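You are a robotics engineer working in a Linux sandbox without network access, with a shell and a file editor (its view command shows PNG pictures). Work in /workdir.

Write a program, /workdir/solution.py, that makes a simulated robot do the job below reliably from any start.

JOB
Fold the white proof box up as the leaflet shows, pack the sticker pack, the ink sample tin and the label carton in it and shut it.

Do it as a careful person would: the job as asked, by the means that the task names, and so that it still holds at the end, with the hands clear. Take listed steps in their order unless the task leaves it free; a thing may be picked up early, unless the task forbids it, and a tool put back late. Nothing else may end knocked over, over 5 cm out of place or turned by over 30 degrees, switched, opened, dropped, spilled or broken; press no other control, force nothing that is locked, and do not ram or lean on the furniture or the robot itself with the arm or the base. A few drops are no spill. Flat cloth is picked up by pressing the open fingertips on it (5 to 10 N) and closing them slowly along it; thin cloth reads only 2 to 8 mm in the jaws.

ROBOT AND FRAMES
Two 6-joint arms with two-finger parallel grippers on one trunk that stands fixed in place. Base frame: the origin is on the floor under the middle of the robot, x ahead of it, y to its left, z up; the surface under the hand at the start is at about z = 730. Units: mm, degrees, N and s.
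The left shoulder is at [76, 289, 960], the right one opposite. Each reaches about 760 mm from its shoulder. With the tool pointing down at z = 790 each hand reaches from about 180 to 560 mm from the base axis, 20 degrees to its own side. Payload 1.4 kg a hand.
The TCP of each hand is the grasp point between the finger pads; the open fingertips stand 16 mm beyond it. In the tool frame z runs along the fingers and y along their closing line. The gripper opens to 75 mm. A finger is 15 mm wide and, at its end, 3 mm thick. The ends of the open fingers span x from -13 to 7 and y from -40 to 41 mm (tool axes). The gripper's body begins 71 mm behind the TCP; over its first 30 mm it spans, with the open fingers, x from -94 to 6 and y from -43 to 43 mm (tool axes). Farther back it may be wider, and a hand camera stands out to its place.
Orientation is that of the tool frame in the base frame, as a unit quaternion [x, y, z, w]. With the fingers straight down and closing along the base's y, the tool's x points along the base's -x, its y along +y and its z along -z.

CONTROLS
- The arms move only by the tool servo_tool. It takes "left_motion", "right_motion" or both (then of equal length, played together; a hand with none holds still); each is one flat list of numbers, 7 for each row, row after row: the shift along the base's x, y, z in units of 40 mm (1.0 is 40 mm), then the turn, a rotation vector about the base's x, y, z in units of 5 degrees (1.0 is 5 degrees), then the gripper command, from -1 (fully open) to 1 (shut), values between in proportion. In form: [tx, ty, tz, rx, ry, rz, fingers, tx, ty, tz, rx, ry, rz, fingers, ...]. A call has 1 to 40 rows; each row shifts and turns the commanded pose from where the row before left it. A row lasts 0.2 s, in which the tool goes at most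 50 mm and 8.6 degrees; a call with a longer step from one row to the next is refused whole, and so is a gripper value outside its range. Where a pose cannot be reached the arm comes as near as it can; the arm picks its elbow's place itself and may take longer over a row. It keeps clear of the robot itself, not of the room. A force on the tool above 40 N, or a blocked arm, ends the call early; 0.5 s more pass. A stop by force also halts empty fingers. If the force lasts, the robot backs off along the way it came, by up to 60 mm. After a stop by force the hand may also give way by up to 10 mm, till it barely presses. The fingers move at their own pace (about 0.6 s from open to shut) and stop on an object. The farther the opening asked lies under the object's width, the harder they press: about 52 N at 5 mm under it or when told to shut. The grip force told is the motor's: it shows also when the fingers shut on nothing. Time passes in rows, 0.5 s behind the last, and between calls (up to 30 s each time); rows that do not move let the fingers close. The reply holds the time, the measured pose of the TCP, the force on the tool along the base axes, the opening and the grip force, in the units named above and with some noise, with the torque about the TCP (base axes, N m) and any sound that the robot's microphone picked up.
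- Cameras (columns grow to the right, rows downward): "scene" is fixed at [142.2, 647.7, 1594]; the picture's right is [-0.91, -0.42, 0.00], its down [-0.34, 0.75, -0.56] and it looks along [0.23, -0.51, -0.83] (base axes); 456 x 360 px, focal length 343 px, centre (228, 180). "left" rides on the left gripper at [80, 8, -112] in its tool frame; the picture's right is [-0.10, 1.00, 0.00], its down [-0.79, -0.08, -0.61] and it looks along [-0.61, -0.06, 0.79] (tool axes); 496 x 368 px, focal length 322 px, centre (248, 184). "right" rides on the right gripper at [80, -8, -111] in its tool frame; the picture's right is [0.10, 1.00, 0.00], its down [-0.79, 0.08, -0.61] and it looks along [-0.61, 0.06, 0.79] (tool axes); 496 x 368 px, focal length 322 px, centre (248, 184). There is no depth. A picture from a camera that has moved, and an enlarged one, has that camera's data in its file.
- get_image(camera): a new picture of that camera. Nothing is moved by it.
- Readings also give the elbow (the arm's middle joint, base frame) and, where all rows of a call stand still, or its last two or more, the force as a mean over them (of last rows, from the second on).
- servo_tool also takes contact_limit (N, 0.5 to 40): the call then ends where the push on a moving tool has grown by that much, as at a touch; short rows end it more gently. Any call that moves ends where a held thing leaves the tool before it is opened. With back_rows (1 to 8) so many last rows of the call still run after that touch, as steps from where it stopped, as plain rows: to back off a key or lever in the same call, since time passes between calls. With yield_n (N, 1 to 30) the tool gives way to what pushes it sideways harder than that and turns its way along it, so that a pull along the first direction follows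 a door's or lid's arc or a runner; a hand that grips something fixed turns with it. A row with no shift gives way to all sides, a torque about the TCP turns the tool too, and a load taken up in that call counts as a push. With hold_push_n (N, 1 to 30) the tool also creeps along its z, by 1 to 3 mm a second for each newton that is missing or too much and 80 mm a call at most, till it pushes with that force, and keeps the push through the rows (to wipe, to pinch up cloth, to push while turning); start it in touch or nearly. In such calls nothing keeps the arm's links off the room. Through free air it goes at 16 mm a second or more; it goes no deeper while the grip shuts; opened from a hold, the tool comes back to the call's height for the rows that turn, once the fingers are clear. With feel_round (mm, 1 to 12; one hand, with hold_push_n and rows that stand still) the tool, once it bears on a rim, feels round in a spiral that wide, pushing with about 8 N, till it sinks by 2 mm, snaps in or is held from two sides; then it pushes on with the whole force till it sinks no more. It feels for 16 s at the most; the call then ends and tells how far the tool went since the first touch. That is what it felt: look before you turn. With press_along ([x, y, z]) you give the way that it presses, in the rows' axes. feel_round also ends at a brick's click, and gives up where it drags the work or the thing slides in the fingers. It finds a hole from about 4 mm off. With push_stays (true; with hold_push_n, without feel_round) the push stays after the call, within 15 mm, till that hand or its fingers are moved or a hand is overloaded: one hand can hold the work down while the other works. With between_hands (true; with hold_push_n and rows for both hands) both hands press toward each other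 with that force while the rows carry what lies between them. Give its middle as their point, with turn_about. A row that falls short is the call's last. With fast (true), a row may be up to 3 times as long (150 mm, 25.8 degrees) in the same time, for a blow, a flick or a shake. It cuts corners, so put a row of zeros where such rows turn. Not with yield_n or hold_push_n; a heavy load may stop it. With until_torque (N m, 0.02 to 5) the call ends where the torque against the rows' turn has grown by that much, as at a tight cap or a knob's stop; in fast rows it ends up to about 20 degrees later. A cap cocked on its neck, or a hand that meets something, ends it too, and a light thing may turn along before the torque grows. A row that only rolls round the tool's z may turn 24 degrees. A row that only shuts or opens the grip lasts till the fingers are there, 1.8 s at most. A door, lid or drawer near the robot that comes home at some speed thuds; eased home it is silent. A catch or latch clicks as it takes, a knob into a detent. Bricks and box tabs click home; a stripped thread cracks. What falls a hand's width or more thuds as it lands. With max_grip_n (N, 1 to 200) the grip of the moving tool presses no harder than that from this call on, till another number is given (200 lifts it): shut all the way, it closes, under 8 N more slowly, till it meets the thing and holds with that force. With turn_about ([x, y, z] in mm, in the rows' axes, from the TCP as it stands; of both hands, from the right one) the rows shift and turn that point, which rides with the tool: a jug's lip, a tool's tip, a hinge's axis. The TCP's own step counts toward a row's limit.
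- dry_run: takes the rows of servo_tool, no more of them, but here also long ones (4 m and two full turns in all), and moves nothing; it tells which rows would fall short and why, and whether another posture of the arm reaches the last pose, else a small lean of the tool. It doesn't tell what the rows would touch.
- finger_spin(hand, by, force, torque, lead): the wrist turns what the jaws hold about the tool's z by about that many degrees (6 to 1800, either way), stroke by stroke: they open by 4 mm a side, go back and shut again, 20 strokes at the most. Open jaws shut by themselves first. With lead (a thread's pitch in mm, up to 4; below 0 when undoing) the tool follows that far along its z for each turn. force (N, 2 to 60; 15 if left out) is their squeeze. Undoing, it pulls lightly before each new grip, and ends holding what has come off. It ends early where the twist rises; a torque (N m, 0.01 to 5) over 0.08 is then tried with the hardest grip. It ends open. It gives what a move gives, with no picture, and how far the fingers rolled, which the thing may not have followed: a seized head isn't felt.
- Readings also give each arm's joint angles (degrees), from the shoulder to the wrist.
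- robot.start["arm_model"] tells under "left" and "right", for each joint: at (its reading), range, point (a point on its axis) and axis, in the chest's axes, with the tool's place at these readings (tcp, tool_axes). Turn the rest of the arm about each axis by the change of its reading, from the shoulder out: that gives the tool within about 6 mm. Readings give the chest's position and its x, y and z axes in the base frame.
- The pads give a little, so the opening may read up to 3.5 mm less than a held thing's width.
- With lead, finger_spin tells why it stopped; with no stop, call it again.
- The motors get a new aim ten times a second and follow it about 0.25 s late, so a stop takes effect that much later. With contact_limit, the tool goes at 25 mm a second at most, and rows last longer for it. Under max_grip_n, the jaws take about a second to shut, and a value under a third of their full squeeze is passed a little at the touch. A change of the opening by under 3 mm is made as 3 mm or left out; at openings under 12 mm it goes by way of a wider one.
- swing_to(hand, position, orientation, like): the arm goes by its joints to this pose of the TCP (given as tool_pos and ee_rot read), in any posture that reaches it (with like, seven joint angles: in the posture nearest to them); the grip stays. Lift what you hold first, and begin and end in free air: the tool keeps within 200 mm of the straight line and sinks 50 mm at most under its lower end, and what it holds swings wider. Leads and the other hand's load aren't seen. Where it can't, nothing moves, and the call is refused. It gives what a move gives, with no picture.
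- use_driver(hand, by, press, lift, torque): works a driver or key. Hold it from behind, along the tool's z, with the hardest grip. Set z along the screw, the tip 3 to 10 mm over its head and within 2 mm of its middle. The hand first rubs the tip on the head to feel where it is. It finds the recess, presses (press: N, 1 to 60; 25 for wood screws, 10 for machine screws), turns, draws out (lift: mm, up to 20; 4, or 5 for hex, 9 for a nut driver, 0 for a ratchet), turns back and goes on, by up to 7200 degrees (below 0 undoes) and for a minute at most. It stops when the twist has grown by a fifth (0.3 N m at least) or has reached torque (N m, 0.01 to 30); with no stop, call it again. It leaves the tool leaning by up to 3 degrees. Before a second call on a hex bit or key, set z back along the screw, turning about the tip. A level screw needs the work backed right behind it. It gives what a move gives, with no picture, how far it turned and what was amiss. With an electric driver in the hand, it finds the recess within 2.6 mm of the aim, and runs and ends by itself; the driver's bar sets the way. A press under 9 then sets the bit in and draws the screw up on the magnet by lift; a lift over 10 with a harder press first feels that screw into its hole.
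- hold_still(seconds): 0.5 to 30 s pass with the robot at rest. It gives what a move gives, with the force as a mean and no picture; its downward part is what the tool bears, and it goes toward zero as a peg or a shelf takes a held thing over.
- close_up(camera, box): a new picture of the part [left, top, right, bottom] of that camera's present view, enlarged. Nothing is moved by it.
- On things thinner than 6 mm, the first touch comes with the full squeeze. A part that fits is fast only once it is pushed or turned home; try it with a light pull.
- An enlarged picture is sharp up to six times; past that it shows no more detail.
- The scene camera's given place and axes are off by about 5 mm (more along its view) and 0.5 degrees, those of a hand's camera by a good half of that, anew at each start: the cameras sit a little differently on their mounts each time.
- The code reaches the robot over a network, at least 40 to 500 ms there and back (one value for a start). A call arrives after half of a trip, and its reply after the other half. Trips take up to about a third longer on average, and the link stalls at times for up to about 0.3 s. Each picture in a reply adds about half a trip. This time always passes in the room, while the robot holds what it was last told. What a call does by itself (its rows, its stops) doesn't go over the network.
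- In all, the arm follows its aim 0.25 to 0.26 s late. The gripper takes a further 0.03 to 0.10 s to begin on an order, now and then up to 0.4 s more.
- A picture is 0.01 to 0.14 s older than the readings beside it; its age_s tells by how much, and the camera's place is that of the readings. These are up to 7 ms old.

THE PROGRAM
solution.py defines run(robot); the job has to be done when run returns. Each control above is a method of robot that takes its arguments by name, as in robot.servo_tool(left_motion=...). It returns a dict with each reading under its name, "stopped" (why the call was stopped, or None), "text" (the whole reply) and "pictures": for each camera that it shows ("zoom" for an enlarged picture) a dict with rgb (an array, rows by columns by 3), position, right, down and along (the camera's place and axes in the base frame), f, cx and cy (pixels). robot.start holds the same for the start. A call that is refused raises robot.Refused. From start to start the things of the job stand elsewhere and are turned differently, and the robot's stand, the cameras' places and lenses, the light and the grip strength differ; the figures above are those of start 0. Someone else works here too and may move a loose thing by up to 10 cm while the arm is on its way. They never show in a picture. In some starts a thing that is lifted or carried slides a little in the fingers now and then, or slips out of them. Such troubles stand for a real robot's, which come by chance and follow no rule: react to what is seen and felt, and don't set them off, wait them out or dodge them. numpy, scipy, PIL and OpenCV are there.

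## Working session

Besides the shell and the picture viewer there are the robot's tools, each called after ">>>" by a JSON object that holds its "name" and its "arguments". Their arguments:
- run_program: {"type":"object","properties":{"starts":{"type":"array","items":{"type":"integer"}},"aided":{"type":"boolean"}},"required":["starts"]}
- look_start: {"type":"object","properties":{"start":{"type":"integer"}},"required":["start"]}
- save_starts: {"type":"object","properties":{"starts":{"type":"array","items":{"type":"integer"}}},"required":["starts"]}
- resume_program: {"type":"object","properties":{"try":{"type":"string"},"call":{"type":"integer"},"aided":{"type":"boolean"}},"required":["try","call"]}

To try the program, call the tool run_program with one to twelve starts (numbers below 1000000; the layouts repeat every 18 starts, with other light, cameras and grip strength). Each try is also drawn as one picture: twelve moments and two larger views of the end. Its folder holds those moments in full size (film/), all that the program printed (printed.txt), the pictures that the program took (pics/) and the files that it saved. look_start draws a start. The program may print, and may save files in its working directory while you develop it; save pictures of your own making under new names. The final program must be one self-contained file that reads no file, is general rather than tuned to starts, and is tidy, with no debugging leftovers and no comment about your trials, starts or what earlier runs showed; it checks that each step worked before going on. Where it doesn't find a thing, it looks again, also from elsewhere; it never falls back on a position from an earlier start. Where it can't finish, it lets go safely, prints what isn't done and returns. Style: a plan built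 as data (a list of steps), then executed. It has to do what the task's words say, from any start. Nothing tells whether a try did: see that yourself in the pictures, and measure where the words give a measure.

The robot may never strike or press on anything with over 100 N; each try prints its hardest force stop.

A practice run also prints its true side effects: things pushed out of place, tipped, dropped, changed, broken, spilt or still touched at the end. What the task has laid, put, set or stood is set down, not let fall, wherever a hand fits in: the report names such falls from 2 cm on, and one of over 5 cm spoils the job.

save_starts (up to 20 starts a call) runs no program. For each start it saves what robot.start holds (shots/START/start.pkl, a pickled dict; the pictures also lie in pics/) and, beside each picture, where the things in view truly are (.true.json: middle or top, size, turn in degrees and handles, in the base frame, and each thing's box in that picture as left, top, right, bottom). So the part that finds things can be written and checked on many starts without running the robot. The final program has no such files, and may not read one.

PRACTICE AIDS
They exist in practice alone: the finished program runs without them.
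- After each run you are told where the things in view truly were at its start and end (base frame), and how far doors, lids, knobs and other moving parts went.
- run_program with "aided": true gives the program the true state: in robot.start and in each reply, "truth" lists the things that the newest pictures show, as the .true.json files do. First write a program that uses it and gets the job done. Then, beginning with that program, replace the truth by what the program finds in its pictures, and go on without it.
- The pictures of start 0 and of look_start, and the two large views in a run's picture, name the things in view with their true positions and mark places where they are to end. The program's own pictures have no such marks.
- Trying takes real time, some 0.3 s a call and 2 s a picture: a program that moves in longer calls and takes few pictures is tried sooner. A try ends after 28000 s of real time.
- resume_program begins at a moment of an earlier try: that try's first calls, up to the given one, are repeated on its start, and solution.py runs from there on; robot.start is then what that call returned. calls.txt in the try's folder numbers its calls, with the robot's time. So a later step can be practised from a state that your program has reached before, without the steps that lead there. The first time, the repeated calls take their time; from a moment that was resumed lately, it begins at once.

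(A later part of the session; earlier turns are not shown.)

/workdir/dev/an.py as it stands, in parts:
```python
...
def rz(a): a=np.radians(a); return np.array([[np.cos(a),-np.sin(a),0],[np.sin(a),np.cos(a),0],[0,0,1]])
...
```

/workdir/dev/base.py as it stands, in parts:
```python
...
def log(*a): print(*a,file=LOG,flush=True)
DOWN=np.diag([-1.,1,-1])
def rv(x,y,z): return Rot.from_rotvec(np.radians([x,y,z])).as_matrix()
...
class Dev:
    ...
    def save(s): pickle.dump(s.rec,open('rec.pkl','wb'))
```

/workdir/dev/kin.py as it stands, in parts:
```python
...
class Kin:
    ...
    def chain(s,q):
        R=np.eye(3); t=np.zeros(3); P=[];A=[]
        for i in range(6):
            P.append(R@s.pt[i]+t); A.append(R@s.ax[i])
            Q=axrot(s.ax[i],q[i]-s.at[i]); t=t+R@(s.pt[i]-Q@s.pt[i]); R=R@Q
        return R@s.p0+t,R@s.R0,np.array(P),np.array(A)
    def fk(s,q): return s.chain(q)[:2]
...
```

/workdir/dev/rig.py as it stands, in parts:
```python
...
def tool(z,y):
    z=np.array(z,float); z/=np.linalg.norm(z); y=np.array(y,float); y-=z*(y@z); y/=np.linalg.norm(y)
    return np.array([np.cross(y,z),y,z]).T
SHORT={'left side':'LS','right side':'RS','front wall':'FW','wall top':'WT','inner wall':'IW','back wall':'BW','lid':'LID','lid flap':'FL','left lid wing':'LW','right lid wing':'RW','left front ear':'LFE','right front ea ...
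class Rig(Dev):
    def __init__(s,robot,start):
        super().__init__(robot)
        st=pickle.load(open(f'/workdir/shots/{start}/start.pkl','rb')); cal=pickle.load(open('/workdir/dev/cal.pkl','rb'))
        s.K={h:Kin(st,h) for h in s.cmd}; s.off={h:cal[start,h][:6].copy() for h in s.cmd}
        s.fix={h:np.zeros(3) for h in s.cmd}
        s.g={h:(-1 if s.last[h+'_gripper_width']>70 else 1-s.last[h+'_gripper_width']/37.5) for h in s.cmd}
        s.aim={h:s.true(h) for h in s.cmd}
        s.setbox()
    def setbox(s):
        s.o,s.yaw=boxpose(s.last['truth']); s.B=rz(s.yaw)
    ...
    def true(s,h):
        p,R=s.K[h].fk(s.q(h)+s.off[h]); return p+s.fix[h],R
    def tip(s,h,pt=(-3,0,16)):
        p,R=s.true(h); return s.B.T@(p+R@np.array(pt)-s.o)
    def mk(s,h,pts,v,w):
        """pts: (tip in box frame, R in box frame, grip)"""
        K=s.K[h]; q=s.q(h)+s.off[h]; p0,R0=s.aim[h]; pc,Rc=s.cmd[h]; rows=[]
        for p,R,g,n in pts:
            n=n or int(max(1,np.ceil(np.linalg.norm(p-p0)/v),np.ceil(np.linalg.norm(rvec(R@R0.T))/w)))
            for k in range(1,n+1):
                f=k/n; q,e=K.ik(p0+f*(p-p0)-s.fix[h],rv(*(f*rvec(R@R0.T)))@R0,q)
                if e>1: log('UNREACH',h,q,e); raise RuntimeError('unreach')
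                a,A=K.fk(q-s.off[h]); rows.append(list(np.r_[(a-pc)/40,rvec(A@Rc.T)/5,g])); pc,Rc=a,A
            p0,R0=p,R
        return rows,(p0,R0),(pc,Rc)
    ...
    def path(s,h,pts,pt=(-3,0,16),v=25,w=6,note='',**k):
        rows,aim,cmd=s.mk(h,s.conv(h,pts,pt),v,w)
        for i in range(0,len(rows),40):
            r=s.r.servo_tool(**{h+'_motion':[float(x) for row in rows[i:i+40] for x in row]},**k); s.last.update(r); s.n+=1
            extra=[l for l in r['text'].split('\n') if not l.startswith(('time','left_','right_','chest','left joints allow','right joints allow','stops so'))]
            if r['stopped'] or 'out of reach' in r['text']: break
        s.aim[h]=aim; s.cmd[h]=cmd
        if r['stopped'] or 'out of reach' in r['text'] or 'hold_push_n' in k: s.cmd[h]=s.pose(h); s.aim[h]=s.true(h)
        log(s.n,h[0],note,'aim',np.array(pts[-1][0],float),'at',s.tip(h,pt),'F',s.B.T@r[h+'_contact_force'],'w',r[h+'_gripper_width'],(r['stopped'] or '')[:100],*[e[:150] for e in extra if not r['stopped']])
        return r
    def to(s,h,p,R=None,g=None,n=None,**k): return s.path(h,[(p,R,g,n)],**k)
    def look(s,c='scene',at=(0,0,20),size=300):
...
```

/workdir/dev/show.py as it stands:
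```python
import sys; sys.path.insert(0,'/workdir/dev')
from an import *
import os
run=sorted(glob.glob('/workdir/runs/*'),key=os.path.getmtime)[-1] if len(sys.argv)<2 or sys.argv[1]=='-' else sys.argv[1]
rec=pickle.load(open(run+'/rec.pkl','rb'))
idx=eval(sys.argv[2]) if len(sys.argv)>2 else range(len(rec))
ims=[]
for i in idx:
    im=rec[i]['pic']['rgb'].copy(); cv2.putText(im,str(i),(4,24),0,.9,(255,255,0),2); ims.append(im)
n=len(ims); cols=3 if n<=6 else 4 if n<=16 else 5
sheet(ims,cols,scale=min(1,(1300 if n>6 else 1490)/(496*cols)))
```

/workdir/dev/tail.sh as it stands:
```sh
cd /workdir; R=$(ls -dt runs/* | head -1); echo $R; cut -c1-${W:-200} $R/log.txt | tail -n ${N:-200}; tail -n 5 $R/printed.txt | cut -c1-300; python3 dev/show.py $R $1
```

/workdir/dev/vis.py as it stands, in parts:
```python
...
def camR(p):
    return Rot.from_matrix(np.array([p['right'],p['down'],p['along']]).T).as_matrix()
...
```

View /tmp/m.png

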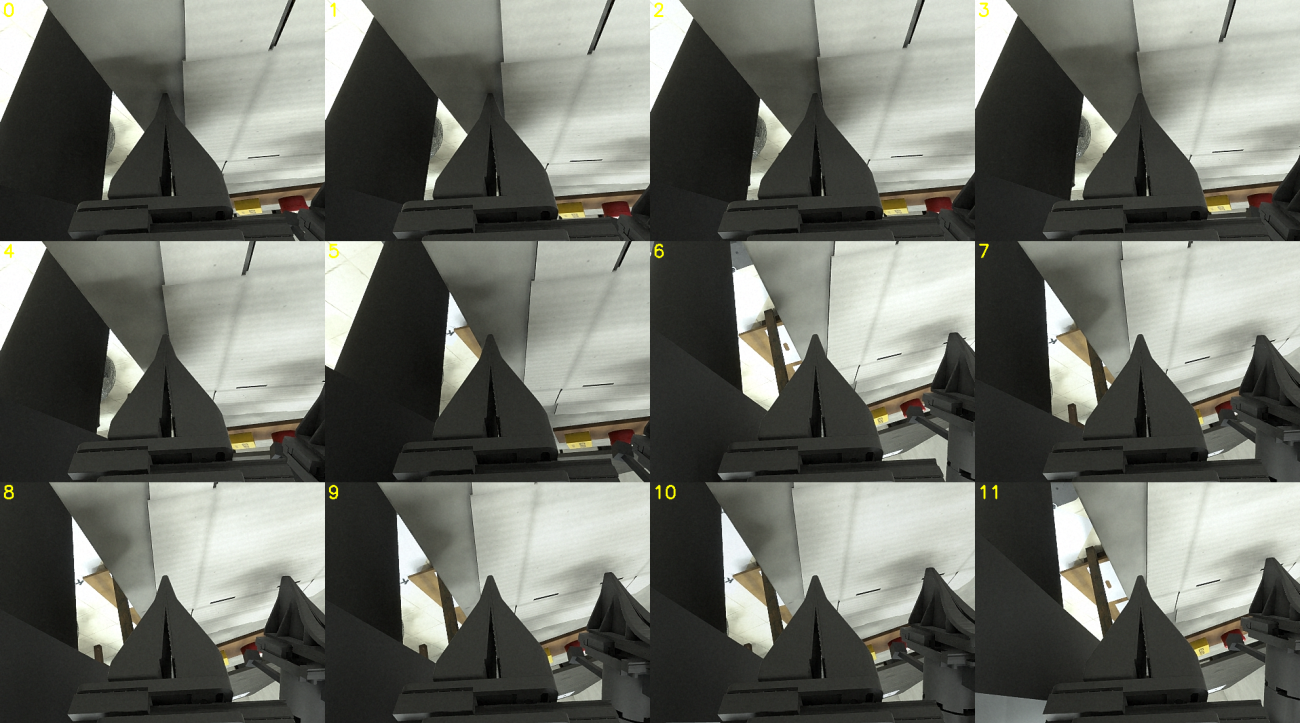

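```bash
cd /workdir; cat > /tmp/d.py <<'E'
import sys; sys.path.insert(0,'dev')
from an import *; from vis import *; from kin import *
np.set_printoptions(precision=2)
# linear analysis: twist error of camera vs candidate regressors
def twist(axis,pt,C,R):  # per degree -> (dC, drot in cam frame deg)
    return np.r_[np.radians(1)*np.cross(axis,C-pt),R.T@axis]
sets=[]
for run in ['runs/006_start11','runs/006_start13']:
  st=pickle.load(open(run+'/start.pkl','rb')); fits=pickle.load(open(run+'/fits.pkl','rb')); cal=pickle.load(open('dev/cal.pkl','rb'))
  for h in ('left','right'):
    K=Kin(st,h); F=[f for f in fits if f['h']==h]; off=cal[int(run[-2:]),h][:6]
    Q=np.array([np.array(f['state'][h+'_joint angles'])[J] for f in F]); dQ=np.sign(np.diff(np.r_[[K.at],Q],axis=0))
    rows=[]
    for f,q,dq in zip(F,Q,dQ):
        a,B=K.fk(q); a2,B2,P,A=K.chain(q+off); D=B2@B.T; p=f['pic']; C=a2+D@(p['position']-a); R=D@camR(p)
        y=np.r_[f['C']-C,np.degrees(Rot.from_matrix(R.T@f['R']).as_rotvec())]
        g=np.array([0,0,-9.81e-3]); ms=[(1.47,(P[1]+P[2])/2,1),(.98,(P[2]+P[3])/2,2),(.47,(P[3]+P[4])/2,3),(.4,P[5],4),(.7,a2+B2@[-44,0,-95],5)]
        M=np.array([sum(np.cross(c-P[j],m*g) for m,c,k in ms if k>=j) for j in range(6)]); G=(M*A).sum(1)
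        T=np.array([twist(A[j],P[j],C,R) for j in range(6)]); tr=lambda v:np.r_[v/np.linalg.norm(v),0,0,0]
        reg=dict(off=(T,5),mount=(np.r_[np.c_[B2.T,np.zeros((3,3))],np.c_[np.zeros((3,3)),np.eye(3)*.1]],3),
          grav=(T*G[:,None],1),back=(T*dq[:,None],.3),sgn=(T*np.tanh(G/.03)[:,None],.5),slope=(T*((q-Q.mean(0))/50)[:,None],1.5),
          quad=(T*(((q-Q.mean(0))/50)**2)[:,None],1.5),
          base=(np.c_[np.eye(3),np.zeros((3,3))],5),basetilt=(np.array([twist(e,P[0],C,R) for e in np.eye(3)[:2]]),1),
          len=(np.array([tr(P[2]-P[1]),tr(P[3]-P[2]),tr(A[1])]),4),
          bend=(np.array([twist((M[j]-G[j]*A[j])/np.linalg.norm(M[j]-G[j]*A[j]+1e-9),P[j],C,R)*np.linalg.norm(M[j]-G[j]*A[j]) for j in range(6)]),1),
          skew=(np.array([twist(np.cross(A[j],A[j+1] if abs(A[j]@A[j+1])<.9 else (P[j+1]-P[j])/250),P[j],C,R) for j in range(5)]+[twist((P[j+1]-P[j])/250,P[j],C,R) for j in (1,2)]),1),
          scale=(np.array([np.r_[(C-[350,40,733])/100,0,0,0]]),1))
        H=np.linalg.inv(np.linalg.inv(f['H'])+np.diag([.3**2]*3+[.08**2]*3)); L=np.linalg.cholesky(H).T
        t=a2-C; S=np.c_[np.eye(3),np.radians(1)*np.array([np.cross(R[:,i],t) for i in range(3)]).T]
        rows.append((y,reg,L,S))
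    sets.append(rows)
def fit(rows,use):
    X=np.concatenate([L@np.concatenate([reg[u][0]*reg[u][1] for u in use]).T for y,reg,L,S in rows]); Y=np.concatenate([L@y for y,reg,L,S in rows])
    Hh=X.T@X+np.eye(X.shape[1]); x=np.linalg.solve(Hh,X.T@Y); c=((X@x-Y)**2).sum()+x@x+np.linalg.slogdet(Hh)[1]
    e=np.array([S@(y-np.concatenate([reg[u][0]*reg[u][1] for u in use]).T@x) for y,reg,L,S in rows])
    out={};i=0
    for u in use: n=len(rows[0][1][u][0]); out[u]=x[i:i+n]*rows[0][1][u][1]; i+=n
    return c,np.sqrt((e**2).sum(1).mean()),out
use=['off','mount']
for it in range(5):
    res={u:[fit(r,use+[u]) for r in sets] for u in sets[0][0][1] if u not in use}
    print({u:int(sum(x[0] for x in v)) for u,v in res.items()})
    u=min(res,key=lambda u:sum(x[0] for x in res[u])); use.append(u); print(u,[round(x[1],2) for x in res[u]])
    if it in(1,4):
      for x in res[u]: print('  ',*[f'{k}{v}' for k,v in x[2].items()])
E
python3 /tmp/d.py
```

```text
{'grav': 4090, 'back': 4693, 'sgn': 5092, 'slope': 3085, 'quad': 5659, 'base': 2229, 'basetilt': 5924, 'len': 4600, 'bend': 3638, 'skew': 5812, 'scale': 5023}
base [np.float64(1.51), np.float64(1.91), np.float64(2.02), np.float64(1.77)]
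{'grav': 1790, 'back': 1784, 'sgn': 1946, 'slope': 1510, 'quad': 2240, 'basetilt': 1815, 'len': 1802, 'bend': 1889, 'skew': 2040, 'scale': 1874}
slope [np.float64(1.11), np.float64(1.4), np.float64(1.62), np.float64(1.19)]
   off[ 1.45 -2.6   3.65 -0.66 -0.27  1.22] mount[-2.44 -1.5   0.7  -1.3   1.22  1.27] base[20.21 -2.   -8.09] slope[-0.42 -0.44 -0.81 -1.1  -0.15  0.01]
   off[-0.18 -1.22  1.23  0.2   0.11 -0.31] mount[-3.95  1.15 -0.91  3.12 -0.05 -0.23] base[ 3.91  6.05 -6.06] slope[-0.52 -0.31 -0.89 -1.11  0.07 -0.01]
   off[-0.02 -0.99  0.88  0.26  0.09 -0.28] mount[-1.58 -2.74  0.26 -0.68  1.12  1.51] base[ 4.25 -4.55 -5.97] slope[-0.34 -0.12 -0.82 -1.21  0.17 -0.03]
   off[ 0.49 -2.32  2.78 -0.02  0.07  0.47] mount[-1.71  0.47 -0.76 -0.38 -2.19 -1.95] base[13.74  6.96 -9.15] slope[-0.65 -0.48 -0.96 -1.07  0.19 -0.03]
{'grav': 1515, 'back': 1339, 'sgn': 1470, 'quad': 1572, 'basetilt': 1281, 'len': 1510, 'bend': 1489, 'skew': 1493, 'scale': 1491}
basetilt [np.float64(1.09), np.float64(1.35), np.float64(1.11), np.float64(1.03)]
{'grav': 1289, 'back': 1112, 'sgn': 1256, 'quad': 1367, 'len': 1289, 'bend': 1274, 'skew': 1327, 'scale': 1263}
back [np.float64(0.98), np.float64(1.17), np.float64(0.83), np.float64(0.79)]
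{'grav': 1106, 'sgn': 1092, 'quad': 1194, 'len': 1124, 'bend': 1107, 'skew': 1203, 'scale': 1103}
sgn [np.float64(0.99), np.float64(1.12), np.float64(0.84), np.float64(0.81)]
   off[ 1.63 -1.92  3.81 -0.96 -0.34  1.41] mount[-2.69 -1.52  1.75 -1.3   0.73  0.91] base[21.12 -1.07 -6.02] slope[-0.19 -0.37 -0.66 -0.66 -0.21  0.03] basetilt[-0.26 -0.57] back[-0.09 -0.03 -0.01 -0.03 -0.04 -0.01] sgn[ 0.   -0.02  0.04  0.09  0.1   0.  ]
   off[ 0.24 -0.16  1.06  0.   -0.12  0.13] mount[-4.14  0.74  1.04  2.83  0.91  0.58] base[ 5.16  3.08 -4.33] slope[-0.18 -0.33 -0.69 -0.67 -0.24  0.01] basetilt[ 0.25 -0.98] back[-0.14 -0.01  0.02 -0.02 -0.   -0.03] sgn[ 0.   -0.    0.01  0.12  0.07 -0.04]
   off[ 0.52  0.02  1.14 -0.32 -0.29  0.34] mount[-2.2  -2.52  1.62 -0.25  0.22  0.81] base[ 6.05 -1.09 -2.94] slope[-0.08 -0.13 -0.49 -0.58 -0.16 -0.01] basetilt[ 0.05 -1.11] back[-0.14 -0.02  0.   -0.01 -0.04 -0.02] sgn[ 0.    0.    0.01  0.09  0.06 -0.01]
   off[ 0.92 -1.59  2.67 -0.21 -0.22  0.92] mount[-1.85  0.06  1.15 -0.12 -1.78 -1.28] base[15.47  4.06 -7.41] slope[-0.21 -0.4  -0.79 -0.83  0.09  0.01] basetilt[ 0.11 -0.77] back[-0.15 -0.04  0.   -0.   -0.06 -0.06] sgn[ 0.   -0.02  0.03  0.07  0.1   0.02]
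```

```bash
cd /workdir; python3 - <<'E'
import re
s=open('/tmp/d.py').read()
s=s.replace("; off=cal[int(run[-2:]),h][:6]","; off=np.array(OFF[run[-2:],h],float)")
s=s.replace("sets=[]","sets=[]\nOFF={('11','left'):(0,0,0,5,0,-1.6),('11','right'):(0,0,0,.5,1.7,-1.9),('13','left'):(0,0,0,1.3,1.1,-.8),('13','right'):(0,0,0,3.4,.7,-4.4)}")
s=s.replace("base=(np.c_[np.eye(3),np.zeros((3,3))],5)","base=(np.c_[np.eye(3),np.zeros((3,3))],20)").replace("((q-Q.mean(0))/50)[:,None],1.5),\n","((q-[40,20,95,55,90,0])/50)[:,None],1.5),\n")
s=s[:s.index("use=['off','mount']")]
s+='''
def fit2(own,com):
    Xs=[];Y=[];Z=[];E=[]
    no=sum(len(sets[0][0][1][u][0]) for u in own)
    for k,rows in enumerate(sets):
        for y,reg,L,S in rows:
            a=np.zeros((6,no*4)); a[:,k*no:(k+1)*no]=np.concatenate([reg[u][0]*reg[u][1] for u in own]).T
            if com: a=np.c_[a,np.concatenate([reg[u][0]*reg[u][1] for u in com]).T]
            Xs.append(L@a);Y.append(L@y);E.append((S,y,a))
    X=np.concatenate(Xs);Y=np.concatenate(Y);Hh=X.T@X+np.eye(X.shape[1]); x=np.linalg.solve(Hh,X.T@Y); c=((X@x-Y)**2).sum()+x@x+np.linalg.slogdet(Hh)[1]
    e=np.array([S@(y-a@x) for S,y,a in E]); out=[];i=0
    for u in own*4+com: n=len(sets[0][0][1][u][0]); out.append((u,x[i:i+n]*sets[0][0][1][u][1])); i+=n
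    return c,np.sqrt((e**2).sum(1).mean()),out
own=['off','base','mount'];com=[]
print(fit2(own,com)[:2])
for it in range(5):
    res={u:fit2(own,com+[u]) for u in sets[0][0][1] if u not in own+com}
    print({u:int(v[0]) for u,v in res.items()}); u=min(res,key=lambda u:res[u][0]); com.append(u); print(u,res[u][1])
    if it in (1,2): print(*[f'{k}{v}'+('\\n' if k=='mount' else '') for k,v in res[u][2]])
'''
open('/tmp/e.py','w').write(s)
E
python3 /tmp/e.py
```

```text
(np.float64(2233.170490178337), np.float64(1.8146155489593445))
{'grav': 1744, 'back': 1748, 'sgn': 1933, 'slope': 1433, 'quad': 2190, 'basetilt': 1849, 'len': 1896, 'bend': 1854, 'skew': 2040, 'scale': 1875}
slope 1.3800631142949127
{'grav': 1410, 'back': 1200, 'sgn': 1366, 'quad': 1437, 'basetilt': 1206, 'len': 1436, 'bend': 1418, 'skew': 1384, 'scale': 1422}
back 1.246739760703087
off[-0.08 -0.97  0.8   0.12  0.04  0.09] base[ 21.58  -3.03 -11.46] mount[-2.24 -1.49 -1.65 -1.68  0.98  1.24]
 off[ 0.16 -0.52  0.77  0.1   0.05  0.03] base[ 4.15  5.77 -6.45] mount[-4.08  1.16 -0.68  3.13  0.   -0.23]
 off[-0.31 -0.24  0.63 -0.29 -0.04  0.01] base[ 4.43 -4.49 -4.63] mount[-1.53 -2.84  0.04 -0.78  1.14  1.59]
 off[-0.22 -0.71  0.79 -0.08 -0.02 -0.01] base[14.29  7.13 -8.9 ] mount[-1.82  0.41  0.05  0.14 -2.11 -1.83]
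 slope[-0.15 -0.27 -0.89 -1.1   0.14  0.  ] back[-0.14 -0.01  0.02 -0.   -0.03 -0.03]
{'grav': 1171, 'sgn': 1140, 'quad': 1197, 'basetilt': 961, 'len': 1202, 'bend': 1183, 'skew': 1180, 'scale': 1194}
basetilt 1.0372604238431533
off[ 0.24 -0.53  1.05 -0.13 -0.33  0.38] base[ 23.33  -1.74 -10.81] mount[-2.59 -0.97 -1.39 -1.43  0.11  0.43]
 off[ 0.43  0.18  0.67  0.01 -0.29  0.34] base[ 5.14  3.73 -5.75] mount[-4.15  0.7   0.41  2.92  0.56  0.39]
 off[ 0.06  0.32  0.74 -0.51 -0.36  0.45] base[ 5.88 -2.29 -3.8 ] mount[-1.88 -2.55  0.64 -0.49  0.45  1.02]
 off[ 0.09 -0.08  0.7  -0.12 -0.41  0.34] base[15.92  5.02 -8.4 ] mount[-1.89  0.11  0.98  0.3  -1.91 -1.4 ]
 slope[-0.15 -0.29 -0.76 -0.95 -0.18  0.02] back[-0.14 -0.02  0.01 -0.   -0.04 -0.04] basetilt[ 0.07 -0.77]
{'grav': 941, 'sgn': 918, 'quad': 973, 'len': 951, 'bend': 940, 'skew': 995, 'scale': 951}
sgn 1.0348344149047697
{'grav': 924, 'quad': 952, 'len': 908, 'bend': 912, 'skew': 950, 'scale': 900}
scale 0.9941908313732054
```

```bash
cd /workdir; python3 - <<'E'
s=open('dev/rig.py').read()
s=s.replace("s.off={h:cal[start,h][:6].copy() for h in s.cmd}","s.off={h:np.array(CAL[start,h][:6]) for h in s.cmd}")
s=s.replace("s.fix={h:np.zeros(3) for h in s.cmd}","s.fix={h:np.array(CAL[start,h][6:],float) for h in s.cmd}")
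s=s.replace("class Rig","""CAL={(11,'left'):(-.08,-.97,.8,5.12,.04,-1.5,21.6,-3,-10),(11,'right'):(.16,-.52,.77,.6,1.75,-1.87,4.2,5.8,-6),(13,'left'):(-.31,-.24,.63,1.0,1.06,-.8,4.4,-4.5,-4.6),(13,'right'):(-.22,-.71,.79,3.32,.68,-4.4,14.3,7.1,-8.9)}
SL=np.array([-.15,-.27,-.89,-1.1,.14,0])/50; Q0=np.array([40,20,95,55,90,0])
class Rig""")
s=s.replace("s.K[h].fk(s.q(h)+s.off[h])","s.K[h].fk(s.q(h)+s.off[h]+SL*(s.q(h)-Q0))")
s=s.replace("K.fk(q-s.off[h])","K.fk(q-s.off[h]-SL*(q-s.off[h]-Q0))")
s=s.replace("""        log(s.n,h[0],note""","""        if 'out of reach' in r['text']: log(extra); raise RuntimeError('reach')
        log(s.n,h[0],note""")
s=s.replace("(r['stopped'] or '')[:100]","(r['stopped'] or '')[:20]")
s+='''
    def settle(s,h,p,pt=(-3,0,16),k=2,ax=(1,1,1)):
        p=np.array(p,float); a=p.copy()
        for i in range(k):
            e=(p-s.tip(h,pt))*ax
            if np.linalg.norm(e)<1: break
            a+=e; s.to(h,a,pt=pt,note='settle')
        return a
    def hold(s,h,p,R,depth=7,pt=(-3,0,16)):
        s.to(h,[p[0],p[1],50],R,1,pt=pt); s.to(h,[p[0],p[1],8],pt=pt); s.to(h,[p[0],p[1],3-depth],v=4,pt=pt)
'''
open('dev/rig.py','w').write(s)
E
cat > solution.py <<'E'
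import sys,os
sys.path.insert(0,'/workdir/dev')
from rig import *
def run(robot):
    d=Rig(robot,13)
    try: go(d)
    finally: d.save()
def go(d):
    Rl=tool([0,-.3,-1],[1,0,0])
    d.to('left',[-100,150,150],Rl,1)
    d.hold('right',[20,-50],tool([.2,.6,-.866],[-1,0,0]),10)
    d.look('right'); d.setbox()
    for lean in (0,.2):
        R=tool([lean,-.4,-1],[1,0,0])
        d.to('left',[-152,60,60],R,1); d.to('left',[-152,60,15]); d.to('left',[-152,60,-10],v=3,contact_limit=3)
        z=d.tip('left')[2]
        d.to('left',[-152,60,z+1]);
        for u in (-140,-130,-120):
            d.to('left',[u,60,z],v=3)
        d.look('left'); log(d.last['right_contact_force'])
        for u,zz in ((-120,6),(-120,12),(-120,20)):
            d.to('left',[u,60,z+zz],v=3); d.look('left')
        if d.ang['LS']>5: break
        d.to('left',[-160,60,z+20]); d.look('left'); d.setbox()
    for a in (30,50,70,90,110,130):
        t=np.radians(a); p=np.array([-91.5-38*np.cos(t)-3,60,min(30,38*np.sin(t)-5)])
        d.to('left',p,v=8); d.look('left')
        d.to('left',[-145,60,max(0,p[2]-25)],v=10); d.look('left')
E
```

```text
(no output)
```

>>> {"name": "run_program", "arguments": {"starts": [13], "aided": true}}

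```text
start 13: the program ran to its end; ended at 65 s after 61 calls; force stops 0; side effects: proof box left side is still touched; picture: runs/009_start13/film.png
truly, at the start (base frame, mm): white proof box middle [362.0, 59.0, 731.0], turned -11.0 degrees; sticker pack middle [306.0, -268.0, 749.0], turned -82.0 degrees; white proof box inside top [362.0, 61.0, 733.0], turned -11.0 degrees; ink sample tin middle [394.0, -265.0, 753.0], turned -85.0 degrees; label carton middle [483.0, -249.0, 752.0], turned -89.0 degrees; white proof box left side middle [247.0, 81.0, 731.0], turned to 0.0 degrees (shut 90.0, open 0.0); proofs board middle [398.0, -260.0, 737.0], turned -85.0 degrees; white proof box left front ear middle [226.0, -29.0, 731.0], turned to -0.0 degrees (shut 90.0, open 0.0); white proof box front wall middle [340.0, -51.0, 731.0], turned to -0.0 degrees (shut 90.0, open 0.0); white proof box inner wall middle [330.0, -106.0, 731.0], turned to -0.0 degrees (shut 90.0, open 0.0); white proof box wall top middle [335.0, -79.0, 731.0], turned to -0.0 degrees (shut 90.0, open 0.0); white proof box left back ear middle [269.0, 190.0, 731.0], turned to 0.0 degrees (shut 90.0, open 0.0); white proof box back wall middle [383.0, 169.0, 731.0], turned to -0.0 degrees (shut 90.0, open 0.0); white proof box right side middle [476.0, 37.0, 731.0], turned to 0.0 degrees (shut 90.0, open 0.0); white proof box right front ear middle [455.0, -74.0, 731.0], turned to -0.0 degrees (shut 90.0, open 0.0); white proof box right back ear middle [497.0, 146.0, 731.0], turned to 0.0 degrees (shut 90.0, open 0.0)
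truly, at the end (base frame, mm): white proof box middle [389.0, 57.0, 732.0], turned -11.0 degrees; white proof box inside top [389.0, 59.0, 733.0], turned -11.0 degrees; ink sample tin middle [394.0, -265.0, 753.0], turned -85.0 degrees; label carton middle [483.0, -249.0, 752.0], turned -89.0 degrees; white proof box left back ear middle [296.0, 189.0, 732.0], turned to 0.1 degrees (shut 90.0, open 0.0); white proof box front wall middle [368.0, -53.0, 732.0], turned to 0.0 degrees (shut 90.0, open 0.0); white proof box left side middle [275.0, 79.0, 731.0], turned to -0.0 degrees (shut 90.0, open 0.0); white proof box wall top middle [362.0, -81.0, 732.0], turned to -0.0 degrees (shut 90.0, open 0.0); white proof box inner wall middle [357.0, -108.0, 732.0], turned to -0.0 degrees (shut 90.0, open 0.0); white proof box left front ear middle [253.0, -31.0, 732.0], turned to 0.0 degrees (shut 90.0, open 0.0); white proof box right front ear middle [482.0, -76.0, 732.0], turned to 0.0 degrees (shut 90.0, open 0.0); white proof box right side middle [504.0, 35.0, 732.0], turned to 0.0 degrees (shut 90.0, open 0.0); white proof box back wall middle [411.0, 167.0, 731.0], turned to 0.0 degrees (shut 90.0, open 0.0); white proof box left lid wing middle [327.0, 295.0, 732.0], turned to 0.0 degrees (shut 90.0, open 0.0); white proof box lid middle [431.0, 271.0, 731.0], turned to 0.0 degrees (shut 90.0, open 0.0); white proof box right back ear middle [525.0, 144.0, 732.0], turned to 0.0 degrees (shut 90.0, open 0.0)
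truly, parts that move: white proof box left side turns from 90 (shut) to 0 (open) degrees: 0 at the start, 0 to 0 on the way, -0 at the end; white proof box left front ear turns from 90 (shut) to 0 (open) degrees: -0 at the start, -0 to -0 on the way, 0 at the end; white proof box front wall turns from 90 (shut) to 0 (open) degrees: -0 at the start, -0 to -0 on the way, 0 at the end; white proof box inner wall turns from 90 (shut) to 0 (open) degrees: -0 at the start, -0 to -0 on the way, -0 at the end; white proof box wall top turns from 90 (shut) to 0 (open) degrees: -0 at the start, -0 to -0 on the way, -0 at the end; white proof box left back ear turns from 90 (shut) to 0 (open) degrees: 0 at the start, 0 to 0.1 on the way, 0.1 at the end; white proof box back wall turns from 90 (shut) to 0 (open) degrees: -0 at the start, -0 to -0 on the way, 0 at the end; white proof box right side turns from 90 (shut) to 0 (open) degrees: 0 at the start, 0 to 0 on the way, 0 at the end
```

```bash
sh /workdir/dev/tail.sh
```

```text
runs/009_start13
1 l  aim [-100.  150.  150.] at [-96.8 149.3 150.1] F [ 0.7 -1.1  0.3] w 0.0 
2 r  aim [ 20. -50.  50.] at [ 23.3 -50.1  56.2] F [-0.8 -0.3  2.7] w 0.0 
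3 r  aim [ 20. -50.   8.] at [ 23.4 -49.1  13.4] F [-0.8 -1.2  2.3] w 0.0 
4 r  aim [ 20. -50.  -7.] at [ 26.2 -44.6   2.9] F [-0.7 -0.8  3. ] w 0.0 
    pic 0 [364.0, 62.0, 731.0] -11.0 0 
6 l  aim [-152.   60.   60.] at [-149.8   60.8   64. ] F [0.6 1.2 1.1] w 0.0 
7 l  aim [-152.   60.   15.] at [-148.4   60.5   17.6] F [0.7 0.5 2.1] w 0.0 
8 l  aim [-152.   60.  -10.] at [-150.1   60.     1. ] F [ 0.3 -0.3 -0.3] w 0.0 stopped in row 8 (le
9 l  aim [-152.   60.    2.] at [-151.9   60.4    1.1] F [ 0.7  0.6 -2. ] w 0.0 
10 l  aim [-140.   60.    1.] at [-142.1   60.5    1.9] F [-2.9 -0.   0.7] w 0.0 
11 l  aim [-130.   60.    1.] at [-136.7   60.7    2.1] F [-1.7 -0.2  0.4] w 0.0 
12 l  aim [-120.   60.    1.] at [-126.1   60.2    1.5] F [-3.6 -0.3  0.4] w 0.0 
    pic 1 [380.0, 59.0, 732.0] -11.0 0 
[-0.1, 0.2, 1.1]
14 l  aim [-120.   60.    7.] at [-126.5   60.5    5.2] F [ 1.1  0.2 -2.7] w 0.0 
    pic 2 [380.0, 59.0, 732.0] -11.0 0 
16 l  aim [-120.   60.   13.] at [-125.3   61.    10.3] F [ 0.3  0.2 -2.6] w 0.0 
    pic 3 [380.0, 59.0, 732.0] -11.0 0 
18 l  aim [-120.   60.   21.] at [-125.4   60.6   18. ] F [ 0.2 -0.4 -1.3] w 0.0 
    pic 4 [380.0, 59.0, 732.0] -11.0 0 
20 l  aim [-160.   60.   21.] at [-163.3   60.7   18.7] F [ 2.1  0.3 -1.4] w 0.0 
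    pic 5 [380.0, 59.0, 732.0] -11.0 0 
22 l  aim [-152.   60.   60.] at [-151.7   60.6   60.1] F [ 1.4 -1.4 -0.6] w 0.0 
23 l  aim [-152.   60.   15.] at [-152.1   58.9   18.9] F [0.2 0.6 2.2] w 0.0 
24 l  aim [-152.   60.  -10.] at [-153.4   59.4    0.9] F [-0.1  0.3  0.4] w 0.0 stopped in row 8 (le
25 l  aim [-152.    60.     1.9] at [-153.8   61.1    0.6] F [-2.4 -0.5 -0.3] w 0.0 
26 l  aim [-140.    60.     0.9] at [-141.7   60.9    0.7] F [-1.7 -0.5 -0.6] w 0.0 
27 l  aim [-130.    60.     0.9] at [-141.1   61.3    0.3] F [-5.   1.6 11.3] w 0.0 
28 l  aim [-120.    60.     0.9] at [-140.    61.6    0.5] F [-7.7  3.  15.5] w 0.0 
    pic 6 [380.0, 59.0, 732.0] -11.0 0 
[-0.4, 0.4, 0.7]
30 l  aim [-120.    60.     6.9] at [-134.3   62.1    2.1] F [-2.8  0.5  0.7] w 0.0 
    pic 7 [388.0, 57.0, 732.0] -11.0 0 
32 l  aim [-120.    60.    12.9] at [-123.9   59.1    9.8] F [-0.5 -0.3 -1.4] w 0.0 
    pic 8 [390.0, 57.0, 732.0] -11.0 0 
34 l  aim [-120.    60.    20.9] at [-124.3   59.9   17.2] F [-0.1 -0.1 -2.6] w 0.0 
    pic 9 [390.0, 57.0, 732.0] -11.0 0 
36 l  aim [-160.    60.    20.9] at [-160.    58.6   19. ] F [ 1.7 -0.4 -1.1] w 0.0 
    pic 10 [390.0, 57.0, 732.0] -11.0 0 
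38 l  aim [-127.4   60.    14. ] at [-127.2   60.7   15. ] F [-2.4 -0.3  0.3] w 0.0 
    pic 11 [390.0, 57.0, 732.0] -11.0 0 
40 l  aim [-145.   60.    0.] at [-142.1   60.4    2.9] F [0.5 1.3 1.1] w 0.0 
    pic 12 [390.0, 57.0, 732.0] -11.0 0 
42 l  aim [-118.9   60.    24.1] at [-122.2   63.1   21.4] F [-0.7  0.2 -0.9] w 0.0 
    pic 13 [390.0, 57.0, 732.0] -11.0 0 
44 l  aim [-145.   60.    0.] at [-137.7   59.2    3. ] F [-0.6  1.9  7. ] w 0.0 
    pic 14 [390.0, 57.0, 732.0] -11.0 0 
46 l  aim [-107.5   60.    30. ] at [-109.4   62.2   27.1] F [ 0.  -0.2 -0.9] w 0.0 
    pic 15 [390.0, 57.0, 732.0] -11.0 0 
48 l  aim [-145.   60.    5.] at [-141.6   59.7    6.9] F [0.7 1.3 2.3] w 0.0 
    pic 16 [390.0, 57.0, 732.0] -11.0 0 
50 l  aim [-94.5  60.   30. ] at [-94.9  61.   29.7] F [-0.8 -0.3 -0.3] w 0.0 
    pic 17 [390.0, 57.0, 732.0] -11.0 0 
52 l  aim [-145.   60.    5.] at [-145.7   61.4    4.4] F [ 2.4 -0.  -0.9] w 0.0 
    pic 18 [390.0, 57.0, 732.0] -11.0 0 
54 l  aim [-81.5  60.   30. ] at [-81.4  61.3  30.2] F [-2.2 -0.2  0.7] w 0.0 
    pic 19 [390.0, 57.0, 732.0] -11.0 0 
56 l  aim [-145.   60.    5.] at [-145.5   61.9    2.5] F [ 2.9 -0.  -1.8] w 0.0 
    pic 20 [390.0, 57.0, 732.0] -11.0 0 
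58 l  aim [-70.1  60.   24.1] at [-69.6  60.4  24. ] F [-1.9  0.8  0.9] w 0.0 
    pic 21 [390.0, 57.0, 732.0] -11.0 0 
60 l  aim [-145.   60.    0.] at [-132.7   59.5    3.2] F [1.5 0.6 2.2] w 0.0 
    pic 22 [389.0, 57.0, 732.0] -11.0 0 
```

View /tmp/m.png

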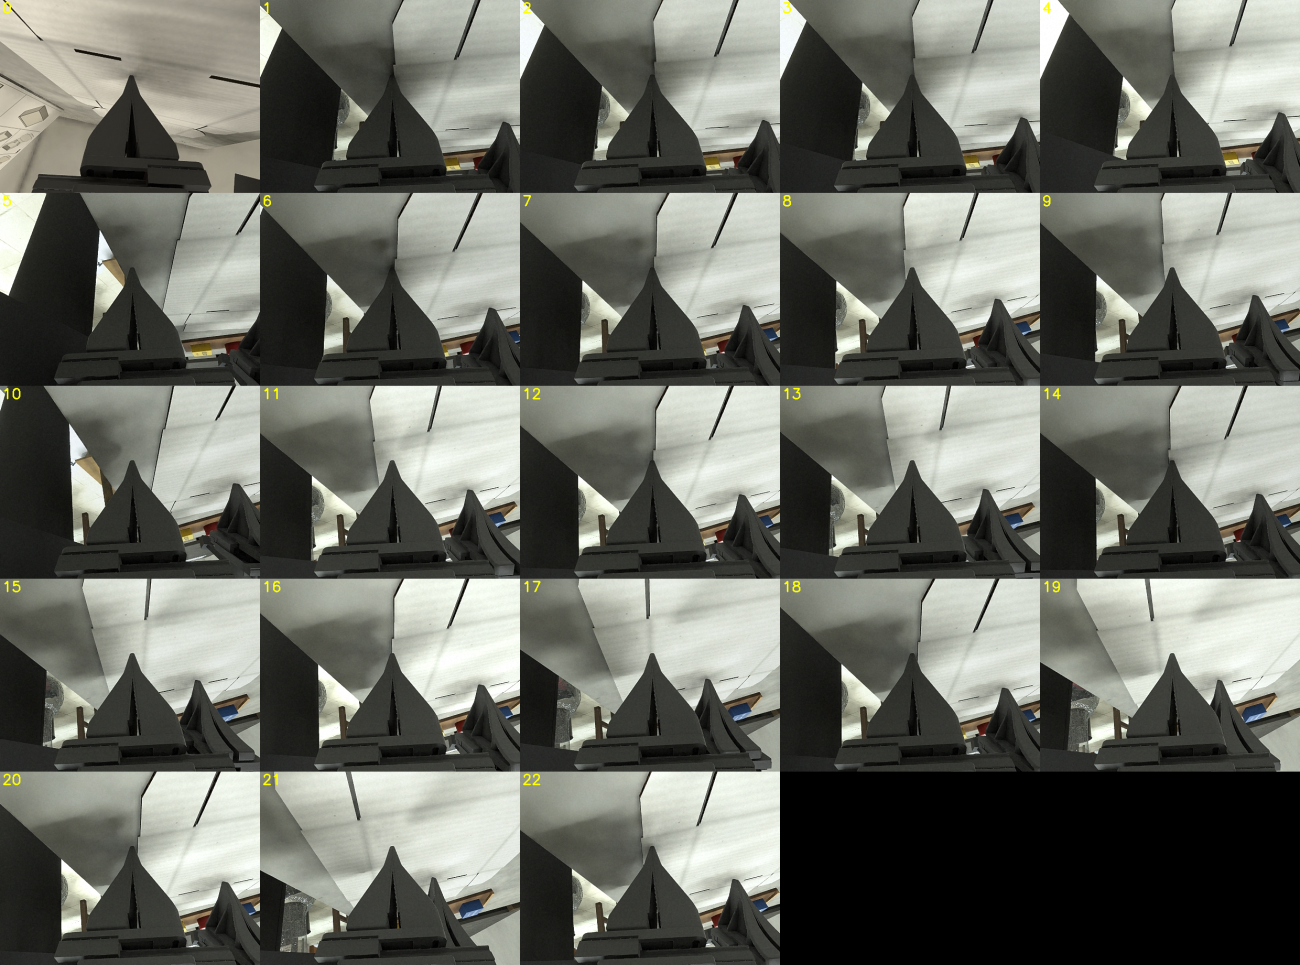

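```bash
cd /workdir; python3 - <<'E'
s=open('dev/rig.py').read()
s=s[:s.index("    def hold(")]
s+='''    def hold(s,h,p,R,F=15,pt=(-3,0,16)):
        s.to(h,[p[0],p[1],50],R,1,pt=pt,note='q'); s.to(h,[p[0],p[1],0],pt=pt,v=15,note='q'); s.to(h,[p[0],p[1],0],n=8,pt=pt,hold_push_n=F,press_along=[0,0,-1],push_stays=True)
'''
s=s.replace("        log(s.n,h[0],note","        if note!='q' or r['stopped']: log(s.n,h[0],note")
open('dev/rig.py','w').write(s)
E
cat > solution.py <<'E'
import sys,os
sys.path.insert(0,'/workdir/dev')
from rig import *
def run(robot):
    d=Rig(robot,13)
    try: go(d)
    finally: d.save()
def go(d):
    Rl=tool([0,-.3,-1],[1,0,0])
    d.to('left',[-100,150,150],Rl,1)
    d.hold('right',[20,-30],tool([.2,.45,-.866],[-1,0,0]),18)
    d.look('right'); d.setbox()
    for lean in (0,.2):
        R=tool([lean,-.4,-1],[1,0,0])
        d.to('left',[-152,60,60],R,1,note='q'); d.to('left',[-152,60,1],note='q')
        for u in (-140,-130,-120):
            d.to('left',[u,60,3],v=3)
        d.look('left'); log(d.last['right_contact_force'])
        for u,zz in ((-120,8),(-120,14),(-120,22)):
            d.to('left',[u,60,zz],v=3); d.look('left')
        if d.ang['LS']>5: break
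        d.to('left',[-160,60,22],note='q'); d.look('left'); d.setbox()
    else: return
    for a in (30,50,70,90,110,130):
        t=np.radians(a); p=np.array([-91.5-38*np.cos(t)-3,60,min(30,38*np.sin(t)-5)])
        d.to('left',p,v=8); d.look('left')
        d.to('left',[-145,60,max(2,p[2]-25)],v=10,note='q'); d.look('left')
E
```

```text
(no output)
```

>>> {"name": "run_program", "arguments": {"starts": [13], "aided": true}}

```text
start 13: the program ran to its end; ended at 35 s after 33 calls; force stops 0; side effects: proof box is still touched; picture: runs/010_start13/film.png
truly, at the start (base frame, mm): white proof box middle [362.0, 59.0, 731.0], turned -11.0 degrees; sticker pack middle [306.0, -268.0, 749.0], turned -82.0 degrees; white proof box inside top [362.0, 61.0, 733.0], turned -11.0 degrees; ink sample tin middle [394.0, -265.0, 753.0], turned -85.0 degrees; label carton middle [483.0, -249.0, 752.0], turned -89.0 degrees; white proof box left side middle [247.0, 81.0, 731.0], turned to 0.0 degrees (shut 90.0, open 0.0); proofs board middle [398.0, -260.0, 737.0], turned -85.0 degrees; white proof box left front ear middle [226.0, -29.0, 731.0], turned to -0.0 degrees (shut 90.0, open 0.0); white proof box front wall middle [340.0, -51.0, 731.0], turned to -0.0 degrees (shut 90.0, open 0.0); white proof box inner wall middle [330.0, -106.0, 731.0], turned to -0.0 degrees (shut 90.0, open 0.0); white proof box wall top middle [335.0, -79.0, 731.0], turned to -0.0 degrees (shut 90.0, open 0.0); white proof box left back ear middle [269.0, 190.0, 731.0], turned to 0.0 degrees (shut 90.0, open 0.0); white proof box back wall middle [383.0, 169.0, 731.0], turned to -0.0 degrees (shut 90.0, open 0.0); white proof box right side middle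 [476.0, 37.0, 731.0], turned to 0.0 degrees (shut 90.0, open 0.0); white proof box right front ear middle [455.0, -74.0, 731.0], turned to -0.0 degrees (shut 90.0, open 0.0); white proof box right back ear middle [497.0, 146.0, 731.0], turned to 0.0 degrees (shut 90.0, open 0.0)
truly, at the end (base frame, mm): white proof box middle [389.0, 86.0, 731.0], turned -11.0 degrees; sticker pack middle [306.0, -268.0, 749.0], turned -82.0 degrees; white proof box inside top [389.0, 87.0, 733.0], turned -11.0 degrees; ink sample tin middle [394.0, -265.0, 753.0], turned -85.0 degrees; label carton middle [483.0, -249.0, 752.0], turned -89.0 degrees; white proof box left back ear middle [296.0, 217.0, 732.0], turned to 0.0 degrees (shut 90.0, open 0.0); white proof box front wall middle [368.0, -24.0, 732.0], turned to 0.0 degrees (shut 90.0, open 0.0); white proof box left side middle [274.0, 108.0, 731.0], turned to -0.0 degrees (shut 90.0, open 0.0); white proof box wall top middle [362.0, -52.0, 732.0], turned to -0.0 degrees (shut 90.0, open 0.0); white proof box right side middle [504.0, 64.0, 732.0], turned to 0.0 degrees (shut 90.0, open 0.0); white proof box right front ear middle [482.0, -47.0, 732.0], turned to 0.0 degrees (shut 90.0, open 0.0); white proof box inner wall middle [357.0, -79.0, 732.0], turned to -0.0 degrees (shut 90.0, open 0.0); white proof box back wall middle [410.0, 195.0, 731.0], turned to 0.0 degrees (shut 90.0, open 0.0); white proof box left front ear middle [253.0, -3.0, 732.0], turned to 0.0 degrees (shut 90.0, open 0.0); white proof box left lid wing middle [326.0, 323.0, 732.0], turned to 0.0 degrees (shut 90.0, open 0.0); white proof box right back ear middle [524.0, 173.0, 732.0], turned to 0.0 degrees (shut 90.0, open 0.0)
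truly, parts that move: white proof box left side turns from 90 (shut) to 0 (open) degrees: 0 at the start, 0 to 0 on the way, -0 at the end; white proof box left front ear turns from 90 (shut) to 0 (open) degrees: -0 at the start, -0 to -0 on the way, 0 at the end; white proof box front wall turns from 90 (shut) to 0 (open) degrees: -0 at the start, -0 to -0 on the way, 0 at the end; white proof box inner wall turns from 90 (shut) to 0 (open) degrees: -0 at the start, -0 to -0 on the way, -0 at the end; white proof box wall top turns from 90 (shut) to 0 (open) degrees: -0 at the start, -0 to -0 on the way, -0 at the end; white proof box left back ear turns from 90 (shut) to 0 (open) degrees: 0 at the start, 0 to 0 on the way, 0 at the end; white proof box back wall turns from 90 (shut) to 0 (open) degrees: -0 at the start, -0 to -0 on the way, 0 at the end; white proof box right side turns from 90 (shut) to 0 (open) degrees: 0 at the start, 0 to 0 on the way, 0 at the end
```

```bash
sh /workdir/dev/tail.sh
```

```text
runs/010_start13
1 l  aim [-100.  150.  150.] at [-97.  150.6 150.9] F [-0.4 -0.7 -0.2] w 0.0 
4 r  aim [ 20. -30.   0.] at [ 32.9 -13.    0.9] F [-3.5 -5.2 16.1] w 0.0 
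    pic 0 [375.0, 73.0, 731.0] -10.0 0 
8 l  aim [-140.   60.    3.] at [-139.4   61.1    2.4] F [-1.6 -0.7  0.2] w 0.0 
9 l  aim [-130.   60.    3.] at [-133.7   61.1    1.8] F [-1.5 -0.2  0.3] w 0.0 
10 l  aim [-120.   60.    3.] at [-129.2   62.2    2.2] F [-3.8 -0.4  2.1] w 0.0 
    pic 1 [389.0, 85.0, 731.0] -11.0 0 
[-5.0, -6.3, 16.6]
12 l  aim [-120.   60.    8.] at [-129.4   62.3    3.4] F [-0.3  0.1 -2.5] w 0.0 
    pic 2 [389.0, 85.0, 731.0] -11.0 0 
14 l  aim [-120.   60.   14.] at [-123.1   60.7   10.2] F [-0.4 -0.6 -1.6] w 0.0 
    pic 3 [389.0, 85.0, 731.0] -11.0 0 
16 l  aim [-120.   60.   22.] at [-122.7   61.1   19.3] F [-0.2 -1.6 -1.6] w 0.0 
    pic 4 [389.0, 85.0, 731.0] -11.0 0 
    pic 5 [389.0, 85.0, 731.0] -11.0 0 
22 l  aim [-140.   60.    3.] at [-141.3   59.8    2.6] F [-0.9 -0.6 -0.7] w 0.0 
23 l  aim [-130.   60.    3.] at [-129.9   60.     4. ] F [-3.   0.4  0.3] w 0.0 
24 l  aim [-120.   60.    3.] at [-120.6   60.     3.9] F [-2.4 -0.6  1. ] w 0.0 
    pic 6 [389.0, 86.0, 731.0] -11.0 0 
[-5.3, -6.6, 17.1]
26 l  aim [-120.   60.    8.] at [-123.6   61.8    5.8] F [-0.2  0.1 -2.5] w 0.0 
    pic 7 [389.0, 86.0, 731.0] -11.0 0 
28 l  aim [-120.   60.   14.] at [-122.2   61.4   11.9] F [-0.2 -1.6 -2. ] w 0.0 
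    pic 8 [389.0, 86.0, 731.0] -11.0 0 
30 l  aim [-120.   60.   22.] at [-122.8   61.1   18.1] F [ 0.3 -0.1 -1.6] w 0.0 
    pic 9 [389.0, 86.0, 731.0] -11.0 0 
    pic 10 [389.0, 86.0, 731.0] -11.0 0 
```

```bash
cd /workdir; cat > solution.py <<'E'
import sys,os
sys.path.insert(0,'/workdir/dev')
from rig import *
def run(robot):
    d=Rig(robot,13)
    try: go(d)
    finally: d.save()
def go(d):
    Rl=tool([0,-.3,-1],[1,0,0])
    d.to('left',[-100,170,150],Rl,1,note='q')
    d.hold('right',[40,-50],rz(55)@rv(0,11,0)@DOWN,25)
    d.look('right'); d.setbox()
    for lean,push in ((0,-115),(0,-100),(.2,-110)):
        R=tool([lean,-.2,-1],[1,0,0])
        d.to('left',[-152,60,60],R,1,note='q'); d.to('left',[-152,60,-2],note='q')
        d.to('left',[-135,60,0],v=3)
        d.to('left',[push,60,2],v=3)
        d.look('left'); log(d.last['right_contact_force'])
        for zz in (7,12,20):
            d.to('left',[push,60,zz],v=3); d.look('left')
        if d.ang['LS']>5: break
        d.to('left',[-160,60,22],note='q'); d.look('left'); d.setbox()
    else: return
    for a in (30,50,70,90,110,130):
        t=np.radians(a); p=np.array([-91.5-38*np.cos(t)-3,60,min(30,38*np.sin(t)-5)])
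        d.to('left',p,v=8); d.look('left')
        d.to('left',[-145,60,max(2,p[2]-25)],v=10,note='q'); d.look('left')
E
```

```text
(no output)
```

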